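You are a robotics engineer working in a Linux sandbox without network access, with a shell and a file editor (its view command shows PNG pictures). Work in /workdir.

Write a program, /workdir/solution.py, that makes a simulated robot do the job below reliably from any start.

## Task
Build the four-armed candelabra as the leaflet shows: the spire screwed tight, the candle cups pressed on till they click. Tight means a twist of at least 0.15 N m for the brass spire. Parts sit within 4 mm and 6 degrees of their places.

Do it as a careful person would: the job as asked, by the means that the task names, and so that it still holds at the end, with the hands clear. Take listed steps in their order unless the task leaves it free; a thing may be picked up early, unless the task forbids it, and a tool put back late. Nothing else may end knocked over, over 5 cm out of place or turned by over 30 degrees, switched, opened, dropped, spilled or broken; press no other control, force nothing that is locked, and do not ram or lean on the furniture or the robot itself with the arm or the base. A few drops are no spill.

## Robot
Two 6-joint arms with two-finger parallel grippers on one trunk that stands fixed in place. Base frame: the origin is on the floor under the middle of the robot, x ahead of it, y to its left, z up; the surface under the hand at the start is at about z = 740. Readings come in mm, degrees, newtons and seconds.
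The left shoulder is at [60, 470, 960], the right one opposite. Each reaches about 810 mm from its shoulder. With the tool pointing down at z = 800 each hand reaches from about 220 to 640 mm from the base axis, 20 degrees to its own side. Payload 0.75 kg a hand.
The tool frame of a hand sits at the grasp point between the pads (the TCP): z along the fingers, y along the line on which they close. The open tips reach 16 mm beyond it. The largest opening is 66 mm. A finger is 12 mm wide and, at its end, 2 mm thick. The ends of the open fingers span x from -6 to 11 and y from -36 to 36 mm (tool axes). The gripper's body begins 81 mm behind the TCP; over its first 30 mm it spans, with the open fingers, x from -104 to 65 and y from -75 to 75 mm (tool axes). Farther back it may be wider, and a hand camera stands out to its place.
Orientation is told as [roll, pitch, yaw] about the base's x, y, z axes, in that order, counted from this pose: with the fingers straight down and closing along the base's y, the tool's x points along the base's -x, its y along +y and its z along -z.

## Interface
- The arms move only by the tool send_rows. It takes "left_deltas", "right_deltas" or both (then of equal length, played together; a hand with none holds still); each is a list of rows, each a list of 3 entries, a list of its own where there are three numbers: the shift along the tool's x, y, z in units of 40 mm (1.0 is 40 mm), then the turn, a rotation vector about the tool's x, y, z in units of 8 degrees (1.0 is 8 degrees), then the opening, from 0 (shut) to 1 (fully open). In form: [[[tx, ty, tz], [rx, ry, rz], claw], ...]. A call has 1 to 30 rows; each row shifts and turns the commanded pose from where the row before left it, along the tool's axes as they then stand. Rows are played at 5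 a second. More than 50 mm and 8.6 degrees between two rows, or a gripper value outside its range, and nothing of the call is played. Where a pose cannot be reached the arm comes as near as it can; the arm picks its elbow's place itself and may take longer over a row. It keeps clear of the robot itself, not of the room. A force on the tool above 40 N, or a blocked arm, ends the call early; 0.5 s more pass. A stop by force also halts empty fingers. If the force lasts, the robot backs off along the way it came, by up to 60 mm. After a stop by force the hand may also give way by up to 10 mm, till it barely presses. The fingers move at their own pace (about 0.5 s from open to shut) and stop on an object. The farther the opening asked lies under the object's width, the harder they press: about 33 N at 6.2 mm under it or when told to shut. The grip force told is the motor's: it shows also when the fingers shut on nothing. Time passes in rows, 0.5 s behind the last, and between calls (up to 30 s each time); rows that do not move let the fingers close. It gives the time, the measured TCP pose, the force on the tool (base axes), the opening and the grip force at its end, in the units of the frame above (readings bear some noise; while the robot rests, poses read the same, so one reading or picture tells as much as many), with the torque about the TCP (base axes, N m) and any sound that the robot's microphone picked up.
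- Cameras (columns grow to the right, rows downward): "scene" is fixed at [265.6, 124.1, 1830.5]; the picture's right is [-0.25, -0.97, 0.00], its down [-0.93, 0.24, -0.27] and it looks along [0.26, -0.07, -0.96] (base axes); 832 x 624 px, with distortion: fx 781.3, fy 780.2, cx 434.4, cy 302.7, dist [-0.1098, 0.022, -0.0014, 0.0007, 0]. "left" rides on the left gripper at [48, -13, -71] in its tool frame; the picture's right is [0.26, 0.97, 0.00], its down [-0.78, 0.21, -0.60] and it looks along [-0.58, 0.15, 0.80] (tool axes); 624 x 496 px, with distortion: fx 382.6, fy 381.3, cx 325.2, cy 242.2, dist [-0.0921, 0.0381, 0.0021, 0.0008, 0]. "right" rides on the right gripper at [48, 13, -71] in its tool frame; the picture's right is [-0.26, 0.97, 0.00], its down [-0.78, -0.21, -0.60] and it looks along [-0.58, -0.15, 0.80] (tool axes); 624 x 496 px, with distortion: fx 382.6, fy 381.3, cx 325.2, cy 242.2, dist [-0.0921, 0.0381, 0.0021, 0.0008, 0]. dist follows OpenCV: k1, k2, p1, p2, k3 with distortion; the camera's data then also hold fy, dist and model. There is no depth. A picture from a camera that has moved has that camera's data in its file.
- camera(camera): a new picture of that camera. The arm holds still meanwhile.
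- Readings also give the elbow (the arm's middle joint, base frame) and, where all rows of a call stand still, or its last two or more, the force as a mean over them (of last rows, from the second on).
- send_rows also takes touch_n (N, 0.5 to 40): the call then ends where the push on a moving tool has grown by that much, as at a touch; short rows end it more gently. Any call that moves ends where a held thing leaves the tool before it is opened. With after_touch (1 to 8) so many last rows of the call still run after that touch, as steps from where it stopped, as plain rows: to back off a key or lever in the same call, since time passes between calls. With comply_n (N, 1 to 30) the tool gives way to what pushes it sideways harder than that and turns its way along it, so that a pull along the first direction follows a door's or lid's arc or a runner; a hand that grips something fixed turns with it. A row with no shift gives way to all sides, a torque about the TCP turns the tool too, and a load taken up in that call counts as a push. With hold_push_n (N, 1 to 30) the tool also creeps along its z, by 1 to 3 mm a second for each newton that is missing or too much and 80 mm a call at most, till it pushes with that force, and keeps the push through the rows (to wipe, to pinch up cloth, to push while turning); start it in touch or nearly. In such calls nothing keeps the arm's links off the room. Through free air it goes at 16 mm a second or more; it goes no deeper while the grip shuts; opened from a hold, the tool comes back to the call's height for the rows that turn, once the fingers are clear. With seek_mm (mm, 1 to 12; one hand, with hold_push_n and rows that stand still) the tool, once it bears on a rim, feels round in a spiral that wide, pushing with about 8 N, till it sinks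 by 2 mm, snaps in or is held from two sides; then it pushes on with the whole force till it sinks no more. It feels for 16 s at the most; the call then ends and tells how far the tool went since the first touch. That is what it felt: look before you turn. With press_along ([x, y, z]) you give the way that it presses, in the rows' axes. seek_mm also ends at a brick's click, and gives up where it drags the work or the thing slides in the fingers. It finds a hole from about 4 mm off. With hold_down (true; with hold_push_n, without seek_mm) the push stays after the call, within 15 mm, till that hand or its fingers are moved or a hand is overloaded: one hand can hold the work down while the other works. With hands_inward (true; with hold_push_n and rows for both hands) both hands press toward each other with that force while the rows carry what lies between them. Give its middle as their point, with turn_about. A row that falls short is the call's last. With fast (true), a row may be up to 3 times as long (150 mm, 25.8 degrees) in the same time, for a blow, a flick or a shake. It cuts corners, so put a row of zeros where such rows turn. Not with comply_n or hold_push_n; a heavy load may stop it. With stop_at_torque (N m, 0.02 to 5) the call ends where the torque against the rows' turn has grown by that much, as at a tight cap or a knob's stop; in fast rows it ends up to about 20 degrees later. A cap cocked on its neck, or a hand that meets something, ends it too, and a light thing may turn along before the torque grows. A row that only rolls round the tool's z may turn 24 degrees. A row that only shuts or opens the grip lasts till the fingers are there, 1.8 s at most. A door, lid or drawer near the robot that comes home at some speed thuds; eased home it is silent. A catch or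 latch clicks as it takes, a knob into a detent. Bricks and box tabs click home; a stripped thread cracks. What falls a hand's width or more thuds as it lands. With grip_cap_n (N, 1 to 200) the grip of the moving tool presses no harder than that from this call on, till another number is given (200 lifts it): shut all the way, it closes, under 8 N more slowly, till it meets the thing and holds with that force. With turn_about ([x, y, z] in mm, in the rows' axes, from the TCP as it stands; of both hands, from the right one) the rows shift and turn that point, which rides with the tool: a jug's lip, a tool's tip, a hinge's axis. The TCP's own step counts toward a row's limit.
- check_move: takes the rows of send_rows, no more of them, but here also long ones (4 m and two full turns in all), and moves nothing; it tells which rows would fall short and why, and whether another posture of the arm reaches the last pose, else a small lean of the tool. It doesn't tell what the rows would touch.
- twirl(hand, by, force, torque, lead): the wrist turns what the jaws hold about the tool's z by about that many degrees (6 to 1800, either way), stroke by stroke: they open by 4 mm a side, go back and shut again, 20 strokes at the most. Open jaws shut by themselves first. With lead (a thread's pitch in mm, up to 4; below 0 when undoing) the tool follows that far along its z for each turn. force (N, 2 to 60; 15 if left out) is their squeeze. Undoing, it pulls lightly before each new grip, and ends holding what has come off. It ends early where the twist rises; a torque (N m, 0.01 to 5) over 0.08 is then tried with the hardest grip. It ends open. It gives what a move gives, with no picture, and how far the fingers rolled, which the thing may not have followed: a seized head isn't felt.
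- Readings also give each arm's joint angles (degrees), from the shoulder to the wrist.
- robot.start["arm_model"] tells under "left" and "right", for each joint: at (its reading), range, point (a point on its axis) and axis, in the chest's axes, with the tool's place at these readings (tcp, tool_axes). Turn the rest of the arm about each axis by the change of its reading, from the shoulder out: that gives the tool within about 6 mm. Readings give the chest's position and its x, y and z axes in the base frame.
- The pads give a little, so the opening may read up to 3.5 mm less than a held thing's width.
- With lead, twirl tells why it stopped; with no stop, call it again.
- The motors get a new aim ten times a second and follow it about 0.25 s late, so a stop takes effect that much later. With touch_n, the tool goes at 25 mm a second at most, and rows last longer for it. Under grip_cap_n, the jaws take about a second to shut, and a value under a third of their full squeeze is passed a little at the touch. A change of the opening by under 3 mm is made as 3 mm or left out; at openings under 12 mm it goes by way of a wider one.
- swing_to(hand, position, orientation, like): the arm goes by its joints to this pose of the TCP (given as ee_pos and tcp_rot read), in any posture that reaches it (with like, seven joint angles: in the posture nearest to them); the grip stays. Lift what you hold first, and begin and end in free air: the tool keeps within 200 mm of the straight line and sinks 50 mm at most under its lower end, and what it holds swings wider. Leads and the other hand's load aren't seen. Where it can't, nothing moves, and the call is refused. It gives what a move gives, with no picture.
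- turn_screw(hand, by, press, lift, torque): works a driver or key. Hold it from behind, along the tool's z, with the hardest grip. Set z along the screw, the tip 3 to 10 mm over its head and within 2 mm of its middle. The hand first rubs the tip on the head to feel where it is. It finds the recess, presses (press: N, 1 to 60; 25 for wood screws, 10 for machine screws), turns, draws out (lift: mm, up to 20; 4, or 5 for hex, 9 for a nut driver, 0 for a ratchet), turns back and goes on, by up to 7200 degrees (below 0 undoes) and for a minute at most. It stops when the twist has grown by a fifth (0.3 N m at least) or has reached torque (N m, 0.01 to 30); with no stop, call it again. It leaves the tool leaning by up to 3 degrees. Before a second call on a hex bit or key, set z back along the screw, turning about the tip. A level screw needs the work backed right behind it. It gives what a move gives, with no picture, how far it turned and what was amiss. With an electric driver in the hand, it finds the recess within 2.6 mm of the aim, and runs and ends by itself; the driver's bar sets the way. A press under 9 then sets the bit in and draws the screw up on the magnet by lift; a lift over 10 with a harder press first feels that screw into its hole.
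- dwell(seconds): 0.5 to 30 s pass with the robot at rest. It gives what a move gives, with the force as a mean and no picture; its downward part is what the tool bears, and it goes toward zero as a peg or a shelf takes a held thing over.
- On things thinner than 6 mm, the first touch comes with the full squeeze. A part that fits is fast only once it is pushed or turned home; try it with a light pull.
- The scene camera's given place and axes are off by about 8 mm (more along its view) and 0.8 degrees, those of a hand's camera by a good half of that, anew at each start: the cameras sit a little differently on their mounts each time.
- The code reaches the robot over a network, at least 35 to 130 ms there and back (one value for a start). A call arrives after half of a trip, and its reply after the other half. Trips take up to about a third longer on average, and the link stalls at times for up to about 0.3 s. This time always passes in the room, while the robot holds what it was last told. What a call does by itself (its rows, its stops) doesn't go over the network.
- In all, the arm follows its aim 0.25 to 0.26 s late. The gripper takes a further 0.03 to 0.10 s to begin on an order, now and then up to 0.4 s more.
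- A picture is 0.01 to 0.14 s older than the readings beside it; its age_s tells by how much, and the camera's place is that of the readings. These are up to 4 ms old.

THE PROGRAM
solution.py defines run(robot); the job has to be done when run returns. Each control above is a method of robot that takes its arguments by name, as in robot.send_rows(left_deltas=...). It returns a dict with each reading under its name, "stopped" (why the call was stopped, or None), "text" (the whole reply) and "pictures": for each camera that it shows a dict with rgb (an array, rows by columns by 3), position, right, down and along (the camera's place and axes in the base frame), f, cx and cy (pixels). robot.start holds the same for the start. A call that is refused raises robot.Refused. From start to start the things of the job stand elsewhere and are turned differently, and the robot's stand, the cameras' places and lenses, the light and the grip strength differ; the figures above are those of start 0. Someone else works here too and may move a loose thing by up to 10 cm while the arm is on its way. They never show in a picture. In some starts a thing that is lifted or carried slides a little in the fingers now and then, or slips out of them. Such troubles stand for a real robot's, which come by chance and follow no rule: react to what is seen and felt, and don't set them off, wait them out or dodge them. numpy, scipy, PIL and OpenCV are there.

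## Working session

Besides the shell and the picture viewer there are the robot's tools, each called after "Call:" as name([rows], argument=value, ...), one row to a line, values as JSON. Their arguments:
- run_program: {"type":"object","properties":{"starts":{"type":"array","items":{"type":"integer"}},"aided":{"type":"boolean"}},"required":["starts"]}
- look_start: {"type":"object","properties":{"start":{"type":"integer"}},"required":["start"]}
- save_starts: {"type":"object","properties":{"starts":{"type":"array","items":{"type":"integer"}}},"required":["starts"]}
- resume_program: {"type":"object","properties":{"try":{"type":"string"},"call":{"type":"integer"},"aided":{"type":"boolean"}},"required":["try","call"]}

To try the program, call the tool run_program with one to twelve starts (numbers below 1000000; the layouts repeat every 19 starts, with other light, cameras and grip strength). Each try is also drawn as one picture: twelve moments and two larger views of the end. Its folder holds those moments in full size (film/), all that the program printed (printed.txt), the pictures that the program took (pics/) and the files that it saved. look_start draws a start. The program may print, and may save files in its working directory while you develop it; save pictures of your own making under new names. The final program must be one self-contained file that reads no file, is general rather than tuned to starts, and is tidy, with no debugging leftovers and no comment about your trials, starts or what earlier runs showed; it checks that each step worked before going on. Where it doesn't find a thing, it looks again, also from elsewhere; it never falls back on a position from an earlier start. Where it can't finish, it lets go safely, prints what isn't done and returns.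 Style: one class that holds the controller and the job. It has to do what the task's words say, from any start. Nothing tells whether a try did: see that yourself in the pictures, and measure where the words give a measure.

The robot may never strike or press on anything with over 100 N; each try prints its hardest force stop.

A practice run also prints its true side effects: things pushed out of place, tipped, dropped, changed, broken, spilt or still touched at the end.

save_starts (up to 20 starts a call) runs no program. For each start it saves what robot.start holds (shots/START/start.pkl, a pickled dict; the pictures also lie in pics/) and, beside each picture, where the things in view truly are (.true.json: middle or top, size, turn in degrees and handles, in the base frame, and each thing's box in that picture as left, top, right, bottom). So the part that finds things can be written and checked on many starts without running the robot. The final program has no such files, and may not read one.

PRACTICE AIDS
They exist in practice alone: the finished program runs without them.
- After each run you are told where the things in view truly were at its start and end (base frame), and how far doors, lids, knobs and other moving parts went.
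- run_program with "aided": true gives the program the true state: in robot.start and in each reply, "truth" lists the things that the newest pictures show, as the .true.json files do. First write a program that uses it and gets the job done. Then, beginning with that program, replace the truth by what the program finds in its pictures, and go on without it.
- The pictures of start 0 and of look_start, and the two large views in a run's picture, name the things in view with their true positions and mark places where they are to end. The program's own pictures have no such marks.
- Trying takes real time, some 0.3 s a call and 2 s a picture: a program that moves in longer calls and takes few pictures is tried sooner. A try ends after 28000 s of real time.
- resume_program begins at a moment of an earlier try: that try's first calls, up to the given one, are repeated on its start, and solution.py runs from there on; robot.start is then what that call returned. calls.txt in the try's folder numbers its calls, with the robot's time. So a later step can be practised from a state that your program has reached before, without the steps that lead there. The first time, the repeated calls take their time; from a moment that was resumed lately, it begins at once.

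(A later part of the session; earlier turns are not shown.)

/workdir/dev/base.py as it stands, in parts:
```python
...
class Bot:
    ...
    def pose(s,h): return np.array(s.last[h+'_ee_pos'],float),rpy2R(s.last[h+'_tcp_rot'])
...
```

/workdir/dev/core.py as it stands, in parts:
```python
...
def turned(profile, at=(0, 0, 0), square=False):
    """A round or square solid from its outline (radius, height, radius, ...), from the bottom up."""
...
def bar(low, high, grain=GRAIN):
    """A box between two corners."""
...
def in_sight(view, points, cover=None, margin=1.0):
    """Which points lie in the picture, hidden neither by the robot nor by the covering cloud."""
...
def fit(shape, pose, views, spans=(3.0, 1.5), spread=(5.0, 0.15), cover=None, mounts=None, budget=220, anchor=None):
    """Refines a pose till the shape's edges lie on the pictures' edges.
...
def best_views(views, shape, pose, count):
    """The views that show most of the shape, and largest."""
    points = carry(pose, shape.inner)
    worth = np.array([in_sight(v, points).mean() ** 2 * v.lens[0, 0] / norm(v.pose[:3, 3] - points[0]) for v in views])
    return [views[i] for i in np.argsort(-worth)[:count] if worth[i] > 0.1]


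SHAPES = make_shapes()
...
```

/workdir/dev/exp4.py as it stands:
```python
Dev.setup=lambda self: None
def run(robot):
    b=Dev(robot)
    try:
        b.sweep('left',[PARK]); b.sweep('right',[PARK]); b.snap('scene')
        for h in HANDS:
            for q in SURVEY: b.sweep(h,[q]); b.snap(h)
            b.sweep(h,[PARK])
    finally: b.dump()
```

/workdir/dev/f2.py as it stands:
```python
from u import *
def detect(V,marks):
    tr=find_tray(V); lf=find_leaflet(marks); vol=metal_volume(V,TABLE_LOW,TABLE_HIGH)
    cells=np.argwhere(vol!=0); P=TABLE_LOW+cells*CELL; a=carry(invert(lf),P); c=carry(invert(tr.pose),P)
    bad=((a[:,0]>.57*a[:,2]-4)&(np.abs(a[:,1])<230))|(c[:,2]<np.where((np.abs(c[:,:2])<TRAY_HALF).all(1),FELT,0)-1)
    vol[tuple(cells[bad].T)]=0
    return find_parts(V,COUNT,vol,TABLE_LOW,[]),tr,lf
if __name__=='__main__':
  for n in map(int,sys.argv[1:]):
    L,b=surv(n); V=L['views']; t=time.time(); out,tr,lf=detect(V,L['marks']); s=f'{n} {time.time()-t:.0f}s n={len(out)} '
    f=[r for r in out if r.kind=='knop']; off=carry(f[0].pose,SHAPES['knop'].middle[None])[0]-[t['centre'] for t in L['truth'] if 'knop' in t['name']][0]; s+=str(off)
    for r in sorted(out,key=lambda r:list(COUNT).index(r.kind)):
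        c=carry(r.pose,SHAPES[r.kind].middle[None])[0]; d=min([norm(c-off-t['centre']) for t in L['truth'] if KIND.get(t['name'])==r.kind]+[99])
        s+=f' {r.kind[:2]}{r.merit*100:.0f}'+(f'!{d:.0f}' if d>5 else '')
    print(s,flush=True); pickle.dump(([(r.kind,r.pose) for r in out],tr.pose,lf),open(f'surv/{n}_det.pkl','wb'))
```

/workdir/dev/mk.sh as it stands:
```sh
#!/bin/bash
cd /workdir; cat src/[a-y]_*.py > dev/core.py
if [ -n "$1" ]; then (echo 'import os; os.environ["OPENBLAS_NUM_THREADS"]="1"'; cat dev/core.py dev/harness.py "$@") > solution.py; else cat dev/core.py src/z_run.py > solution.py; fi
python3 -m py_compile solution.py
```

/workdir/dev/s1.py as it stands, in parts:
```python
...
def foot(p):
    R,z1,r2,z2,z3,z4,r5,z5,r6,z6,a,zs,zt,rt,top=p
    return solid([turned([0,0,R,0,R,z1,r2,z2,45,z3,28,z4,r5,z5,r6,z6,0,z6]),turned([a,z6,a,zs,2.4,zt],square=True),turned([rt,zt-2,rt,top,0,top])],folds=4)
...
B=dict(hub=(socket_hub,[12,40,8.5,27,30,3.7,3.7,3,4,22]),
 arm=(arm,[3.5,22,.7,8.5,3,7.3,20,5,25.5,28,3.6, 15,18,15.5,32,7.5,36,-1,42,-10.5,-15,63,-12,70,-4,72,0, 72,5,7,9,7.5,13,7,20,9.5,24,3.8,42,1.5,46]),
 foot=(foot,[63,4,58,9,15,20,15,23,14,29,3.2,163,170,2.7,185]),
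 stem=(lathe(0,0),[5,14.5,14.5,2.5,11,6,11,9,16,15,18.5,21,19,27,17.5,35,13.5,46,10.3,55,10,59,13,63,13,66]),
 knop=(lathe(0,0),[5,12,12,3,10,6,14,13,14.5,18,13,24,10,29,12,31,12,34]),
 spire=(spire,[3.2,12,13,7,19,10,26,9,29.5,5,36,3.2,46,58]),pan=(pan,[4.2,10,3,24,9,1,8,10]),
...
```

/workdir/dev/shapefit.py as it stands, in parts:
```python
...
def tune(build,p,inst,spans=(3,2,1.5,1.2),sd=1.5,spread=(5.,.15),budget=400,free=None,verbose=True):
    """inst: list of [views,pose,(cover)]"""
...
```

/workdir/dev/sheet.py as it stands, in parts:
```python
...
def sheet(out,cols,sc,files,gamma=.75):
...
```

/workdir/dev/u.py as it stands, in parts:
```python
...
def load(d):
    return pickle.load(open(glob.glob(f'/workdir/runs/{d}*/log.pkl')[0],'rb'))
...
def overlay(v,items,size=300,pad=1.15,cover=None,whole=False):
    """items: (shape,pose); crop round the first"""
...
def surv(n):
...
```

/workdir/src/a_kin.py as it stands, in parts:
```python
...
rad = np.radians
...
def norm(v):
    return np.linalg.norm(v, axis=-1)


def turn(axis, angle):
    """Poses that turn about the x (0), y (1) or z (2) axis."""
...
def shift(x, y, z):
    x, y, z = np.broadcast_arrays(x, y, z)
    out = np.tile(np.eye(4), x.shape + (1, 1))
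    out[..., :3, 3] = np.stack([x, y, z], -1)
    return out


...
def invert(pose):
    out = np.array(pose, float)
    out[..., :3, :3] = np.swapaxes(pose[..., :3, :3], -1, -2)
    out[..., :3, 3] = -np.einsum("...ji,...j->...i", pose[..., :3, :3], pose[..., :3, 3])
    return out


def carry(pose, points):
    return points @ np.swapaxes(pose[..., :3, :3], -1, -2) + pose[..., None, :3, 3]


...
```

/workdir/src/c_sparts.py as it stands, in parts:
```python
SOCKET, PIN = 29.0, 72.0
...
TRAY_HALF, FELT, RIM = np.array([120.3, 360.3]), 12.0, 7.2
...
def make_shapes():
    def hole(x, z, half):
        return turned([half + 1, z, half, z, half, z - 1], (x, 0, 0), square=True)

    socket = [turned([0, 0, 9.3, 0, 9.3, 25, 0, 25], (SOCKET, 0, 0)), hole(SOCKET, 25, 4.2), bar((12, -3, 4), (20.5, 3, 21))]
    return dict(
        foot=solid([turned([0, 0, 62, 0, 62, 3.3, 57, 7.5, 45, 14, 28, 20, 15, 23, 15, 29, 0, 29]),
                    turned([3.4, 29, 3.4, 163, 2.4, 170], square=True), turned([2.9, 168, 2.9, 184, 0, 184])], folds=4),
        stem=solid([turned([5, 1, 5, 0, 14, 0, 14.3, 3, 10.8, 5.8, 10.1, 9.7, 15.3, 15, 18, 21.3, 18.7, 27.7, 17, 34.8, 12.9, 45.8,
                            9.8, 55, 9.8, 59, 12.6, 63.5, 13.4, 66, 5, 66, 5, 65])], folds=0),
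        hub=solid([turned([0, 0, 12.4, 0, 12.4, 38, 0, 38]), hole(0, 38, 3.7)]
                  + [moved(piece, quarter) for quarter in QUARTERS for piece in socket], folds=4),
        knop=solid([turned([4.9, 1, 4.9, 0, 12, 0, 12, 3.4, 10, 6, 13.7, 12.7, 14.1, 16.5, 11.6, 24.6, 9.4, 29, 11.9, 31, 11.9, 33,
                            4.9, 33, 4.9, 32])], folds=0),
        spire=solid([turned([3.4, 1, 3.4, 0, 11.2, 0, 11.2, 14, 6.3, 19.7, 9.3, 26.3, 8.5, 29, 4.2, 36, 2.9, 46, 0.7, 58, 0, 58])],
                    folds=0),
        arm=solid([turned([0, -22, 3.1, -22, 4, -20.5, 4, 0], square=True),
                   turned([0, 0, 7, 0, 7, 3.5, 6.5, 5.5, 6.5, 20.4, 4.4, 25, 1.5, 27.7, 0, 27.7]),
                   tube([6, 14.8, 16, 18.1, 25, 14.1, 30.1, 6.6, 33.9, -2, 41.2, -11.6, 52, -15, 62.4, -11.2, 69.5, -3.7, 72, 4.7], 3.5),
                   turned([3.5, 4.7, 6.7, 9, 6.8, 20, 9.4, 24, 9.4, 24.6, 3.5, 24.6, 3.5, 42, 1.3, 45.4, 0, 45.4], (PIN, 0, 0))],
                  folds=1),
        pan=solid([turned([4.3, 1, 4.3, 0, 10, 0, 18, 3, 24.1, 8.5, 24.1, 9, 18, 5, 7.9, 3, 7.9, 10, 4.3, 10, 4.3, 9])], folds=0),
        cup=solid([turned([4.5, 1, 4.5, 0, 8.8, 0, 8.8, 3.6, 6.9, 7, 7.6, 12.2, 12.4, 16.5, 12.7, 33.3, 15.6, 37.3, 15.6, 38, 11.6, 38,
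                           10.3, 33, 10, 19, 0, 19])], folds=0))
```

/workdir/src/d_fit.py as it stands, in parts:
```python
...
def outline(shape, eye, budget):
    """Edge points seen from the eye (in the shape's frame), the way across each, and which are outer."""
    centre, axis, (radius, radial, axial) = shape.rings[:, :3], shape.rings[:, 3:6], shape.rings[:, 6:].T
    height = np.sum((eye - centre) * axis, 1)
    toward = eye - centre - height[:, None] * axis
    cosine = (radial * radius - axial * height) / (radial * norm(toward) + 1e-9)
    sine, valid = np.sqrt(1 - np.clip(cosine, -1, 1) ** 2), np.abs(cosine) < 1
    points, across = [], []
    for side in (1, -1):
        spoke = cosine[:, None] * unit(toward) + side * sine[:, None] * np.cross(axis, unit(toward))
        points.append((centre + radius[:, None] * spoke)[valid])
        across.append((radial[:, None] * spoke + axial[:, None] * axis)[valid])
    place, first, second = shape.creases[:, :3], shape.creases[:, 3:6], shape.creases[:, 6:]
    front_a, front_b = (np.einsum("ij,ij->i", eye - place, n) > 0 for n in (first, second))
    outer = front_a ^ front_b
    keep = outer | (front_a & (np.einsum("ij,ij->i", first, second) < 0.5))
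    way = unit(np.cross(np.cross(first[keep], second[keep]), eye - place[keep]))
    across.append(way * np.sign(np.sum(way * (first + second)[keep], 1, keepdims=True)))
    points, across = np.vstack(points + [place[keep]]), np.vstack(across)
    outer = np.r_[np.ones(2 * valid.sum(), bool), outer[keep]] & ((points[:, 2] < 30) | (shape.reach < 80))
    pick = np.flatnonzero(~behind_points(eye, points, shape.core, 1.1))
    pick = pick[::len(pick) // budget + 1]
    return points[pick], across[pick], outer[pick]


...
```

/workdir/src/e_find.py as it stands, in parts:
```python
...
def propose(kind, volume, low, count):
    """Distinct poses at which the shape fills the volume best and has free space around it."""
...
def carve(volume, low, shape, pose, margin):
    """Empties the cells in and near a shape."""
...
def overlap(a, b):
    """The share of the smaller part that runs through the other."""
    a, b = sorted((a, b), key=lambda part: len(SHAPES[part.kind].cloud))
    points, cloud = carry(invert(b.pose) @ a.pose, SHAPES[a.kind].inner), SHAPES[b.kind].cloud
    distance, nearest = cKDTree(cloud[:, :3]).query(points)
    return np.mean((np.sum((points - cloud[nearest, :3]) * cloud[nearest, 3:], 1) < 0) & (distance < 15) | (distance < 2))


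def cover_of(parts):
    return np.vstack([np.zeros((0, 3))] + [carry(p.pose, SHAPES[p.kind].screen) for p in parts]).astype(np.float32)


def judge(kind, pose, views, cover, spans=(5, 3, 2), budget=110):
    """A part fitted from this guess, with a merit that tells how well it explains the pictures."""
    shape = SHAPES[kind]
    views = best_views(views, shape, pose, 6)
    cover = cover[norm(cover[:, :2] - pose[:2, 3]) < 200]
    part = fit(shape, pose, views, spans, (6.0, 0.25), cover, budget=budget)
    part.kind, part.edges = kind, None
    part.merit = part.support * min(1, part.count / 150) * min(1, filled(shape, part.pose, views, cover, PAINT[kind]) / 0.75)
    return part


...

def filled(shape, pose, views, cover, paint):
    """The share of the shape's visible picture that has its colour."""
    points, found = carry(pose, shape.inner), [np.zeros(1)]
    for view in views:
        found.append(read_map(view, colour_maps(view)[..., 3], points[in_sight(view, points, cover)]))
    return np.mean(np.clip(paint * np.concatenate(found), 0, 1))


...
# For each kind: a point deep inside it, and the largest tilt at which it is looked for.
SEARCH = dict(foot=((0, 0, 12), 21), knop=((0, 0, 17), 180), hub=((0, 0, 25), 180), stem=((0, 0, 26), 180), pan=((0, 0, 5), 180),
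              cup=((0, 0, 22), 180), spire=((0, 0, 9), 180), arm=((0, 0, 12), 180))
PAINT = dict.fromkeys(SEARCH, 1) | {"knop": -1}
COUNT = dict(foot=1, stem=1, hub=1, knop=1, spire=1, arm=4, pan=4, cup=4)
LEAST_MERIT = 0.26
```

View /workdir/view/a.png

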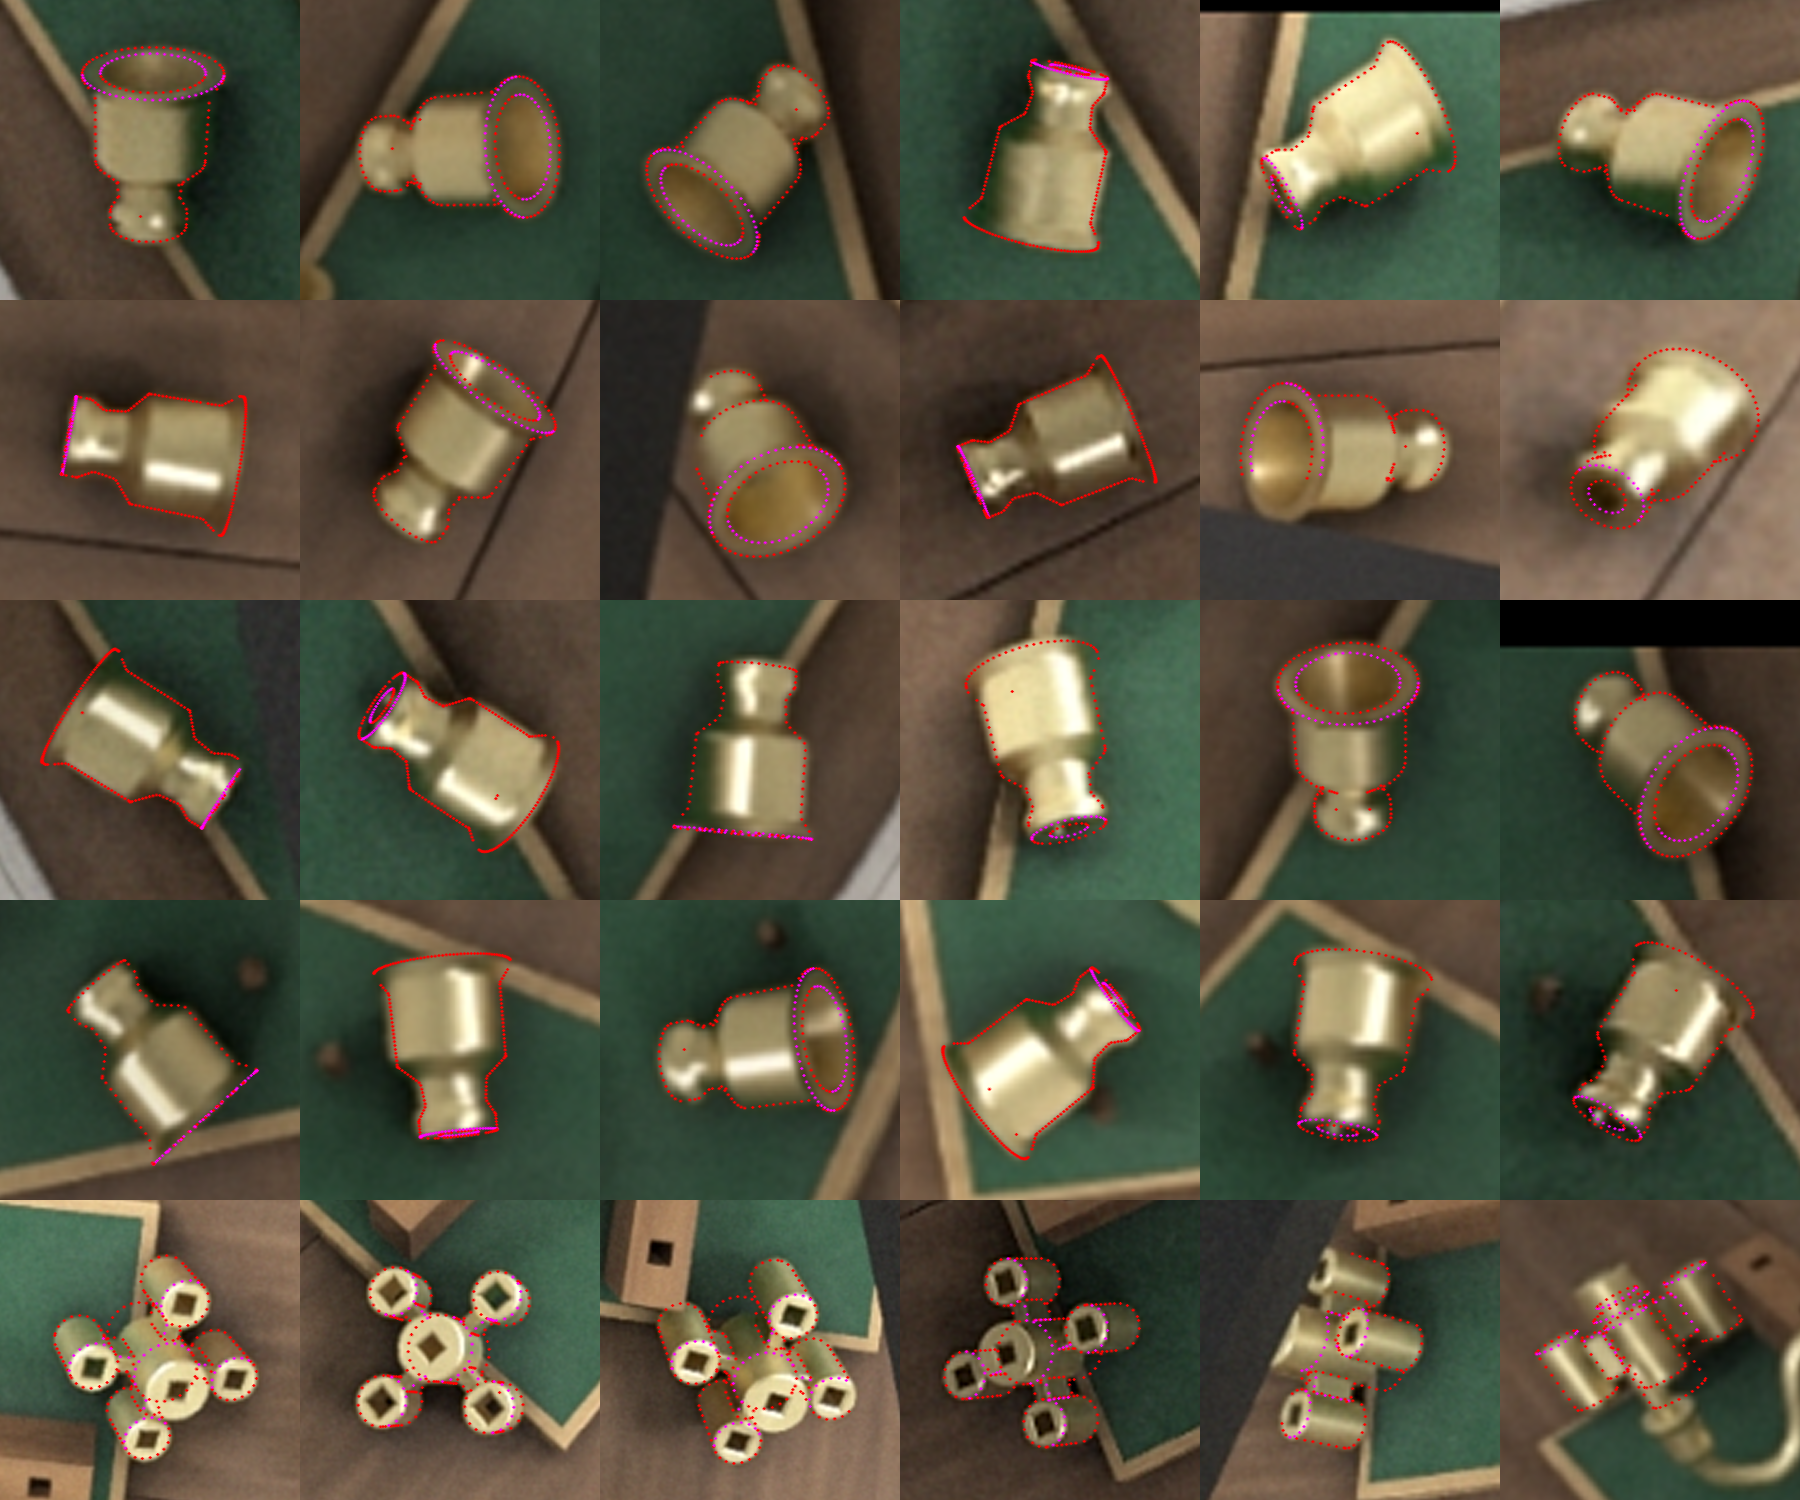

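```bash
cd /workdir && python3 - <<'E'
import sys; sys.path.insert(0,'dev')
from s1 import *
S=[]
for n in range(19,29):
    L,b=surv(n); S.append((L['views'],)+pickle.load(open(f'surv/{n}_det.pkl','rb')))
print({t['name']:t['size'] for t in L['truth']})
B['foot']=(foot,[62.5,8,57,11,15,20,15,24,15,33,3.4,163,170,2.9,185])
B['hub']=(socket_hub,[12.4,40,9.3,27,29,3.6,4,3,5,23])
for kind in ('foot','hub','knop'):
    sh=SHAPES[kind]; inst=[]
    for V,D,tr,lf in S:
        for k,T in D:
            R=invert(tr)@T
            if k==kind and R[2,2]>.998 and 8<R[2,3]<19:
                T=tr@shift(R[0,3],R[1,3],12)@turn(2,np.arctan2(R[1,0],R[0,0])); inst.append([best_views(V,sh,T,8),T,None,(3,3,.01,.001,.001,.3)])
    p=tune(B[kind][0],B[kind][1],inst,(4,3,2.5,2,1.5,1.5),sd=1.5,budget=300,verbose=False); print(kind,len(inst),np.round(p,1).tolist(),np.mean([fit(B[kind][0](p),i[1],i[0],(2,)).support for i in inst]))
    if kind=='foot': ims=[overlay(v,[(foot(p),inst[k][1])],450,(0,0,20,70)) for k in (0,1) for v in sorted(inst[k][0],key=lambda v:-v.pose[2,2])[:4]]+[overlay(v,[(foot(p),inst[k][1])],450,(0,0,170,25)) for k in (0,1) for v in [v for v in sorted(inst[k][0],key=lambda v:norm(v.pose[:3,3]-inst[k][1][:3,3])) if in_sight(v,carry(inst[k][1],np.array([[0,0,185.]])))[0]][:2]]
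sheet('view/a.png',4,1,ims,gamma=.8)
E
```

```text
{'candelabra foot': [126.0, 126.0, 185.0], 'baluster stem': [38.0, 38.0, 66.0], 'four-way hub': [77.0, 77.0, 40.0], 'copper knop': [29.0, 29.0, 34.0], 'scroll arm': [90.0, 19.0, 68.0], 'drip pan': [48.0, 48.0, 10.0], 'brass spire': [24.0, 24.0, 58.0], 'candle cup': [31.0, 31.0, 38.0]}
sd [0.04, 0.1, 1.5, 1.5, 1.5, 1.5, 0.63, 1.47, 0.18, 0.42, 0.04, 1.15, 1.22, 0.12, 0.45]
foot 8 [62.0, 8.3, 57.0, 11.0, 15.0, 20.0, 14.4, 24.0, 15.6, 33.1, 3.5, 162.2, 169.5, 3.0, 184.7] 0.33281122720879114
sd [0.05, 0.17, 0.03, 0.1, 0.04, 0.13, 0.06, 0.09, 0.37, 0.26]
hub 9 [12.4, 39.4, 9.4, 26.3, 29.0, 3.6, 4.0, 3.2, 6.1, 22.1] 0.41149205588787346
sd [1.5, 1.5, 1.5, 1.5, 1.5, 1.5, 1.5, 1.5, 1.5, 1.5, 1.5, 1.5, 1.5, 1.5, 1.5, 1.5, 1.5, 1.5]
knop 0 [5.0, 12.0, 12.0, 3.0, 10.0, 6.0, 14.0, 13.0, 14.5, 18.0, 13.0, 24.0, 10.0, 29.0, 12.0, 31.0, 12.0, 34.0] nan
numpy/_core/fromnumeric.py:3860: RuntimeWarning: Mean of empty slice.
  return _methods._mean(a, axis=axis, dtype=dtype,
numpy/_core/_methods.py:144: RuntimeWarning: invalid value encountered in scalar divide
  ret = ret.dtype.type(ret / rcount)
```

View /workdir/view/a.png

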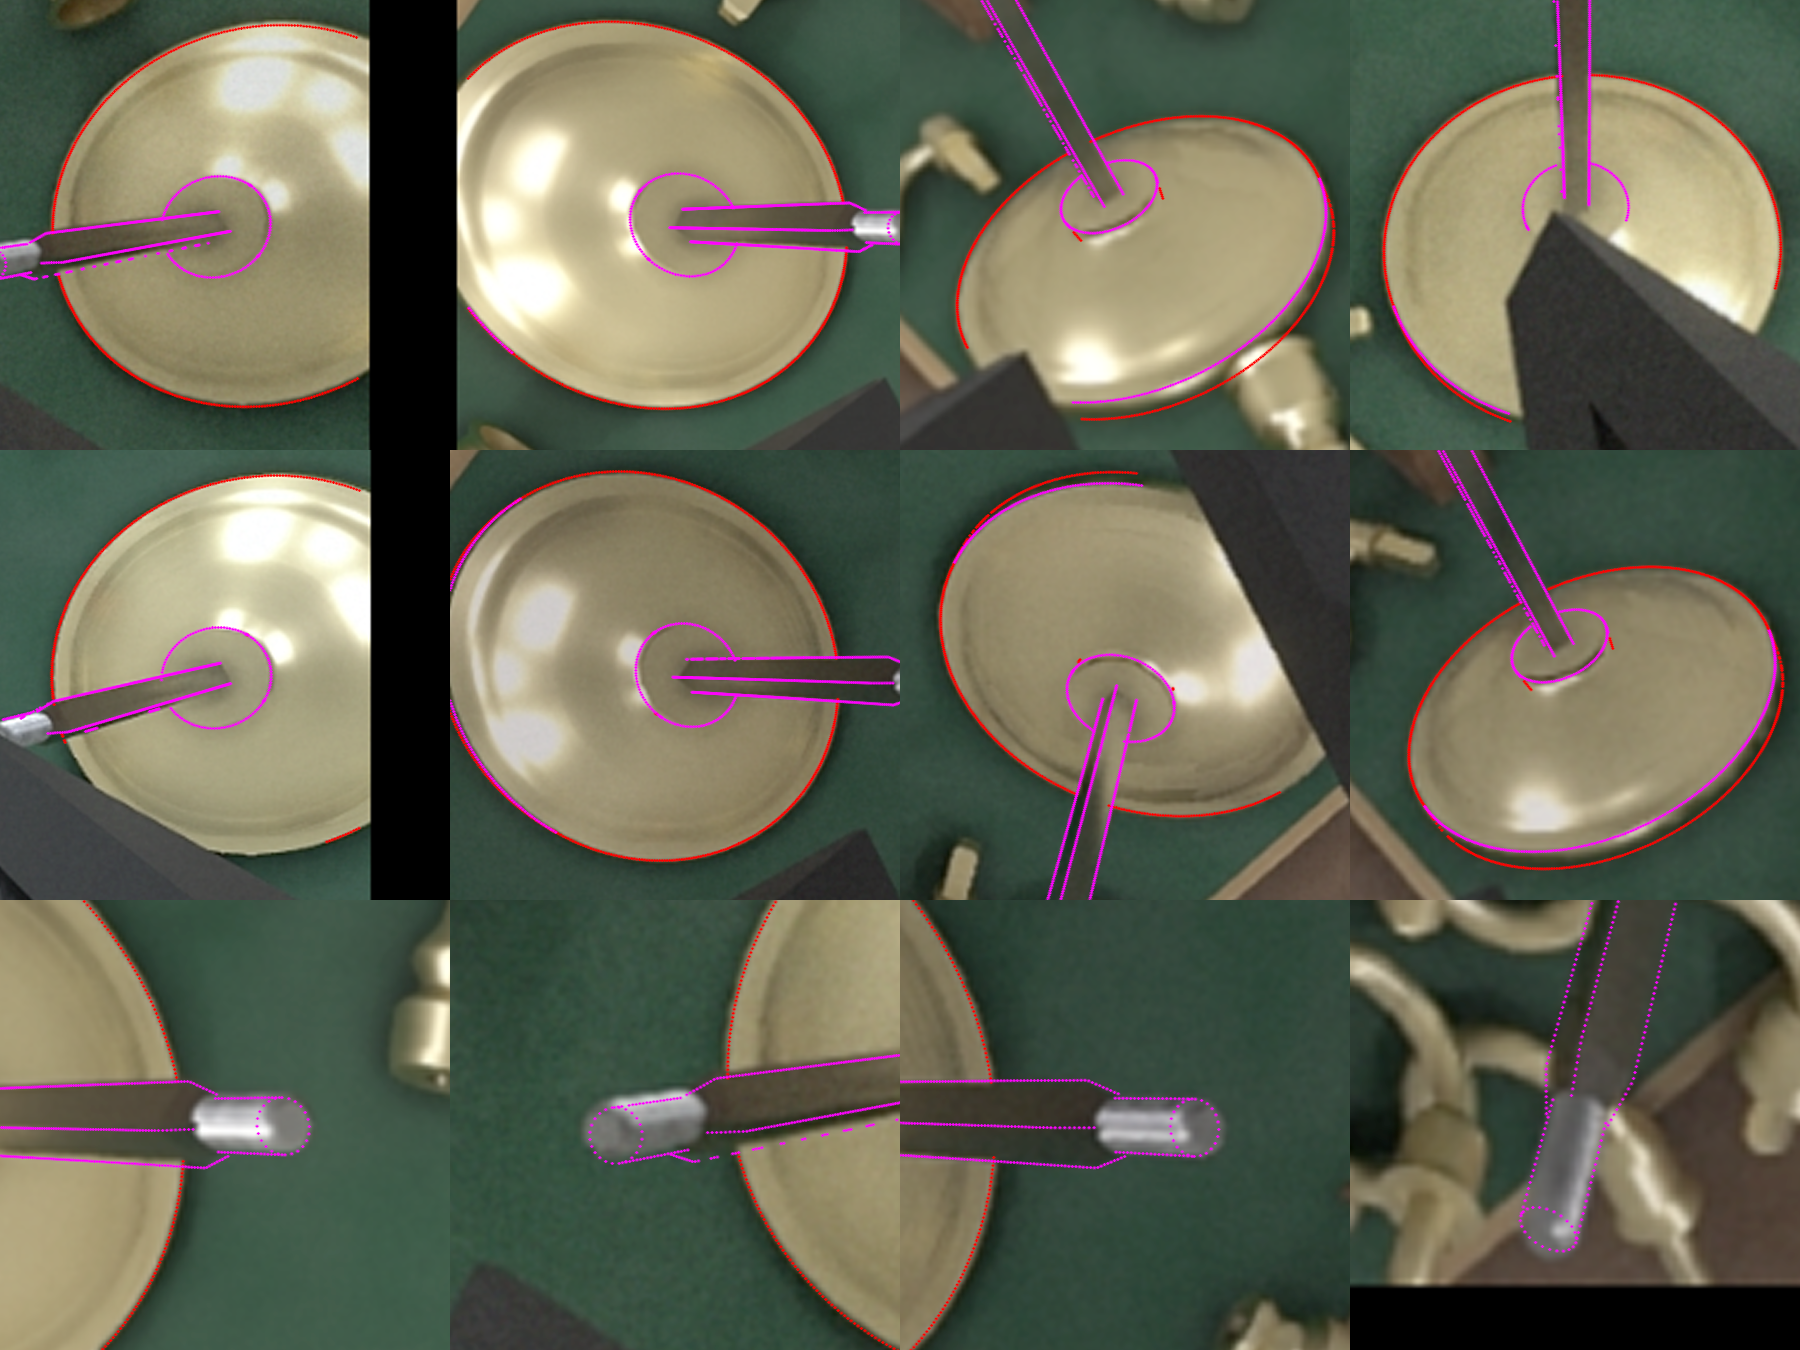

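```bash
cd /workdir && python3 - <<'E'
s=open('src/c_sparts.py').read()
s=s.replace("""turned([0, 0, 62, 0, 62, 3.3, 57, 7.5, 45, 14, 28, 20, 15, 23, 15, 29, 0, 29]),
                    turned([3.4, 29, 3.4, 163, 2.4, 170], square=True), turned([2.9, 168, 2.9, 184, 0, 184])], folds=4)""",
"""turned([0, 0, 62.5, 0, 62.5, 6, 61.5, 8.5, 55, 11, 45, 18, 28, 25, 15.5, 29, 15.3, 33.5, 0, 33.5]),
                    turned([3.5, 33.5, 3.5, 163, 2.4, 170], square=True), turned([3, 168, 3, 185, 0, 185])], folds=4)""")
s=s.replace("turned([0, 0, 9.3, 0, 9.3, 25, 0, 25], (SOCKET, 0, 0)), hole(SOCKET, 25, 4.2), bar((12, -3, 4), (20.5, 3, 21))","turned([0, 0, 9.4, 0, 9.4, 26.7, 0, 26.7], (SOCKET, 0, 0)), hole(SOCKET, 26.7, 4.2), bar((12, -3, 6), (20.5, 3, 22.5))")
s=s.replace("12.4, 38, 0, 38]), hole(0, 38, 3.7)","12.4, 40, 0, 40]), hole(0, 40, 3.7)")
s=s.replace("""[4.9, 1, 4.9, 0, 12, 0, 12, 3.4, 10, 6, 13.7, 12.7, 14.1, 16.5, 11.6, 24.6, 9.4, 29, 11.9, 31, 11.9, 33,
                            4.9, 33, 4.9, 32]""","""[4.9, 1, 4.9, 0, 12, 0, 12, 3, 9.7, 5.5, 13.2, 12, 14.3, 17, 13.2, 22, 9.7, 28.5, 12, 31, 12, 34,
                            4.9, 34, 4.9, 33]""")
open('src/c_sparts.py','w').write(s)
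s=open('src/d_fit.py').read()
s=s.replace("((points[:, 2] < 30) | (shape.reach < 80))","((points[:, 2] < 30) | (shape.middle[2] < 80))")
open('src/d_fit.py','w').write(s)
s=open('src/e_find.py').read()
a=s.index("def judge"); b=s.index("def filled")
s=s[:a]+'''def over_floor(tray, points):
    """How high points lie over the table or the tray."""
    local = carry(invert(tray), points)
    return local[..., 2] - FELT * np.all(np.abs(local[..., :2]) < TRAY_HALF, -1)


def judge(kind, pose, views, cover, tray, spans=(3, 2), budget=110):
    """A part fitted from this guess, with a merit that tells how well it explains the pictures."""
    shape = SHAPES[kind]
    views = best_views(views, shape, pose, 6)
    cover = cover[norm(cover[:, :2] - pose[:2, 3]) < 200]
    part = fit(shape, pose, views, spans, (6.0, 0.25), cover, budget=budget)
    lowest = np.percentile(over_floor(tray, carry(part.pose, shape.cloud[:, :3])), 0.5)
    resting = np.interp(lowest, [-9, -3, 10, 14], [0.5, 1, 1, 0.85]) * (1 + 0.03 * part.pose[2, 2])
    coloured = min(1, filled(shape, part.pose, views, cover, PAINT[kind]) / 0.75)
    return SimpleNamespace(kind=kind, pose=part.pose, merit=part.support * min(1, part.count / 150) * coloured * resting)


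def look_alikes(part):
    """Poses at which a part looks much the same as at its own."""
    if part.kind == "foot":
        return part.pose @ turn(2, rad([0, 22.5, 45, 67.5]))
    waist = shift(0, 0, dict(hub=13.4, pan=9, knop=17, stem=30, cup=25).get(part.kind, 0))
    return [part.pose] + [part.pose @ waist @ turn(0, np.pi) @ invert(waist)] * bool(waist[2, 3])


def find_parts(views, wanted, volume, low, known, tray):
    """Looks for so many parts of each kind in the volume, apart from the known ones."""
    found = []
    for part in known:
        carve(volume, low, SHAPES[part.kind], part.pose, 9 if part.kind == "foot" else 4)
    for kinds in [("foot", "knop")] + 3 * [tuple(wanted)]:
        missing = {kind: wanted.get(kind, 0) - sum(p.kind == kind for p in found) for kind in kinds}
        cover, pool = cover_of(known + found), []
        for kind in (kind for kind in kinds if missing[kind]):
            guesses = propose(kind, PAINT[kind] * volume, low, 4 + 3 * missing[kind])
            rough = sorted((judge(kind, pose, views, cover, tray, (5, 3), 70) for pose in guesses), key=lambda p: -p.merit)
            pool += [judge(kind, pose, views, cover, tray) for p in rough[:1 + 2 * missing[kind]] for pose in look_alikes(p)]
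        for part in sorted(pool, key=lambda p: -p.merit):
            if missing[part.kind] and part.merit > LEAST_MERIT and all(overlap(part, p) < 0.12 for p in known + found):
                found.append(part)
                missing[part.kind] -= 1
                carve(volume, low, SHAPES[part.kind], part.pose, 9 if part.kind == "foot" else 4)
    return found


'''+s[b:]
s=s.replace("LEAST_MERIT = 0.26","LEAST_MERIT = 0.23").replace("foot=((0, 0, 12), 21)","foot=((0, 0, 16), 21)")
open('src/e_find.py','w').write(s)
E
sed -i 's/TABLE_LOW,\[\]),tr,lf/TABLE_LOW,[],tr.pose),tr,lf/' dev/f2.py
sed -i "s/(f'!{d:.0f}' if d>5 else '')/(f'!{d:.0f}' if d>5 else '')+('v' if r.pose[2,2]<-.7 else '')+(f\"y{(np.degrees(np.arctan2(r.pose[1,0],r.pose[0,0]))-[t['yaw'] for t in L['truth'] if 'foot' in t['name']][0]+45)%90-45:.0f}\" if r.kind=='foot' else '')/" dev/f2.py
dev/mk.sh dev/exp4.py; (python3 dev/f2.py 19 20 21 22 23 & python3 dev/f2.py 24 25 26 27 28; wait)
```

```text
19 19s n=17 [ 1.2 -3.4  4.3] fo28y-2 st53 hu48 kn46 sp55 ar49 ar46 ar46 ar44 pa62 pa60 pa59 pa56 cu46 cu43!99 cu36 cu35
24 29s n=12 [ 9.1 -9.9  1.6] st39 hu31!6 kn41 sp51 ar38 ar38 pa56!7 pa55!5 pa54!7 pa49!6 cu33!79 cu29
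20 19s n=17 [ 0.7 -4.   5. ] fo34y-6 st30 hu52 kn45 sp51 ar57 ar54 ar53 ar42 pa60 pa58 pa58 pa58 cu42 cu40!51 cu34 cu30
25 28s n=14 [ 0.2 -0.7  1.6] st39 hu41 kn39 sp44 ar43 ar38 ar31 pa57 pa53 pa53 pa52 cu40 cu28!99 cu27
21 21s n=17 [-5.3  2.6 -2.1] fo34y-5 st50 hu36 kn44 sp49 ar51 ar50 ar45 ar42 pa61 pa58 pa58 pa57 cu38 cu36!99 cu34 cu34
26 20s n=17 [-1.   1.4 -1.9] fo35y1 st46 hu40 kn46 sp54 ar51 ar50 ar46 ar45 pa58 pa56 pa54 pa52 cu36 cu34 cu28 cu40!99
22 20s n=16 [ 2.1 -2.   1.5] fo34y1 st46 hu45 kn46 sp58 ar49 ar48 ar46 ar44 pa56 pa54 pa50 pa49 cu37 cu37 cu27
27 20s n=17 [ 0.2 -3.9  0.6] fo30y2 st49 hu45 kn39 sp46 ar52 ar51 ar47 ar39 pa57!6 pa54!6 pa51 pa51 cu32 cu31!7 cu31 cu40!99
23 27s n=13 [-1.5 -2.  -3.2] st53 hu47 kn42 sp46 ar38 ar36 pa55 pa55 pa55 pa53 cu44 cu34 cu32
28 27s n=12 [-6.8 -0.8 -3.3] st53 hu46 kn49 sp59 ar45 ar42 pa59 pa58 pa56 pa55 cu33 cu31
```

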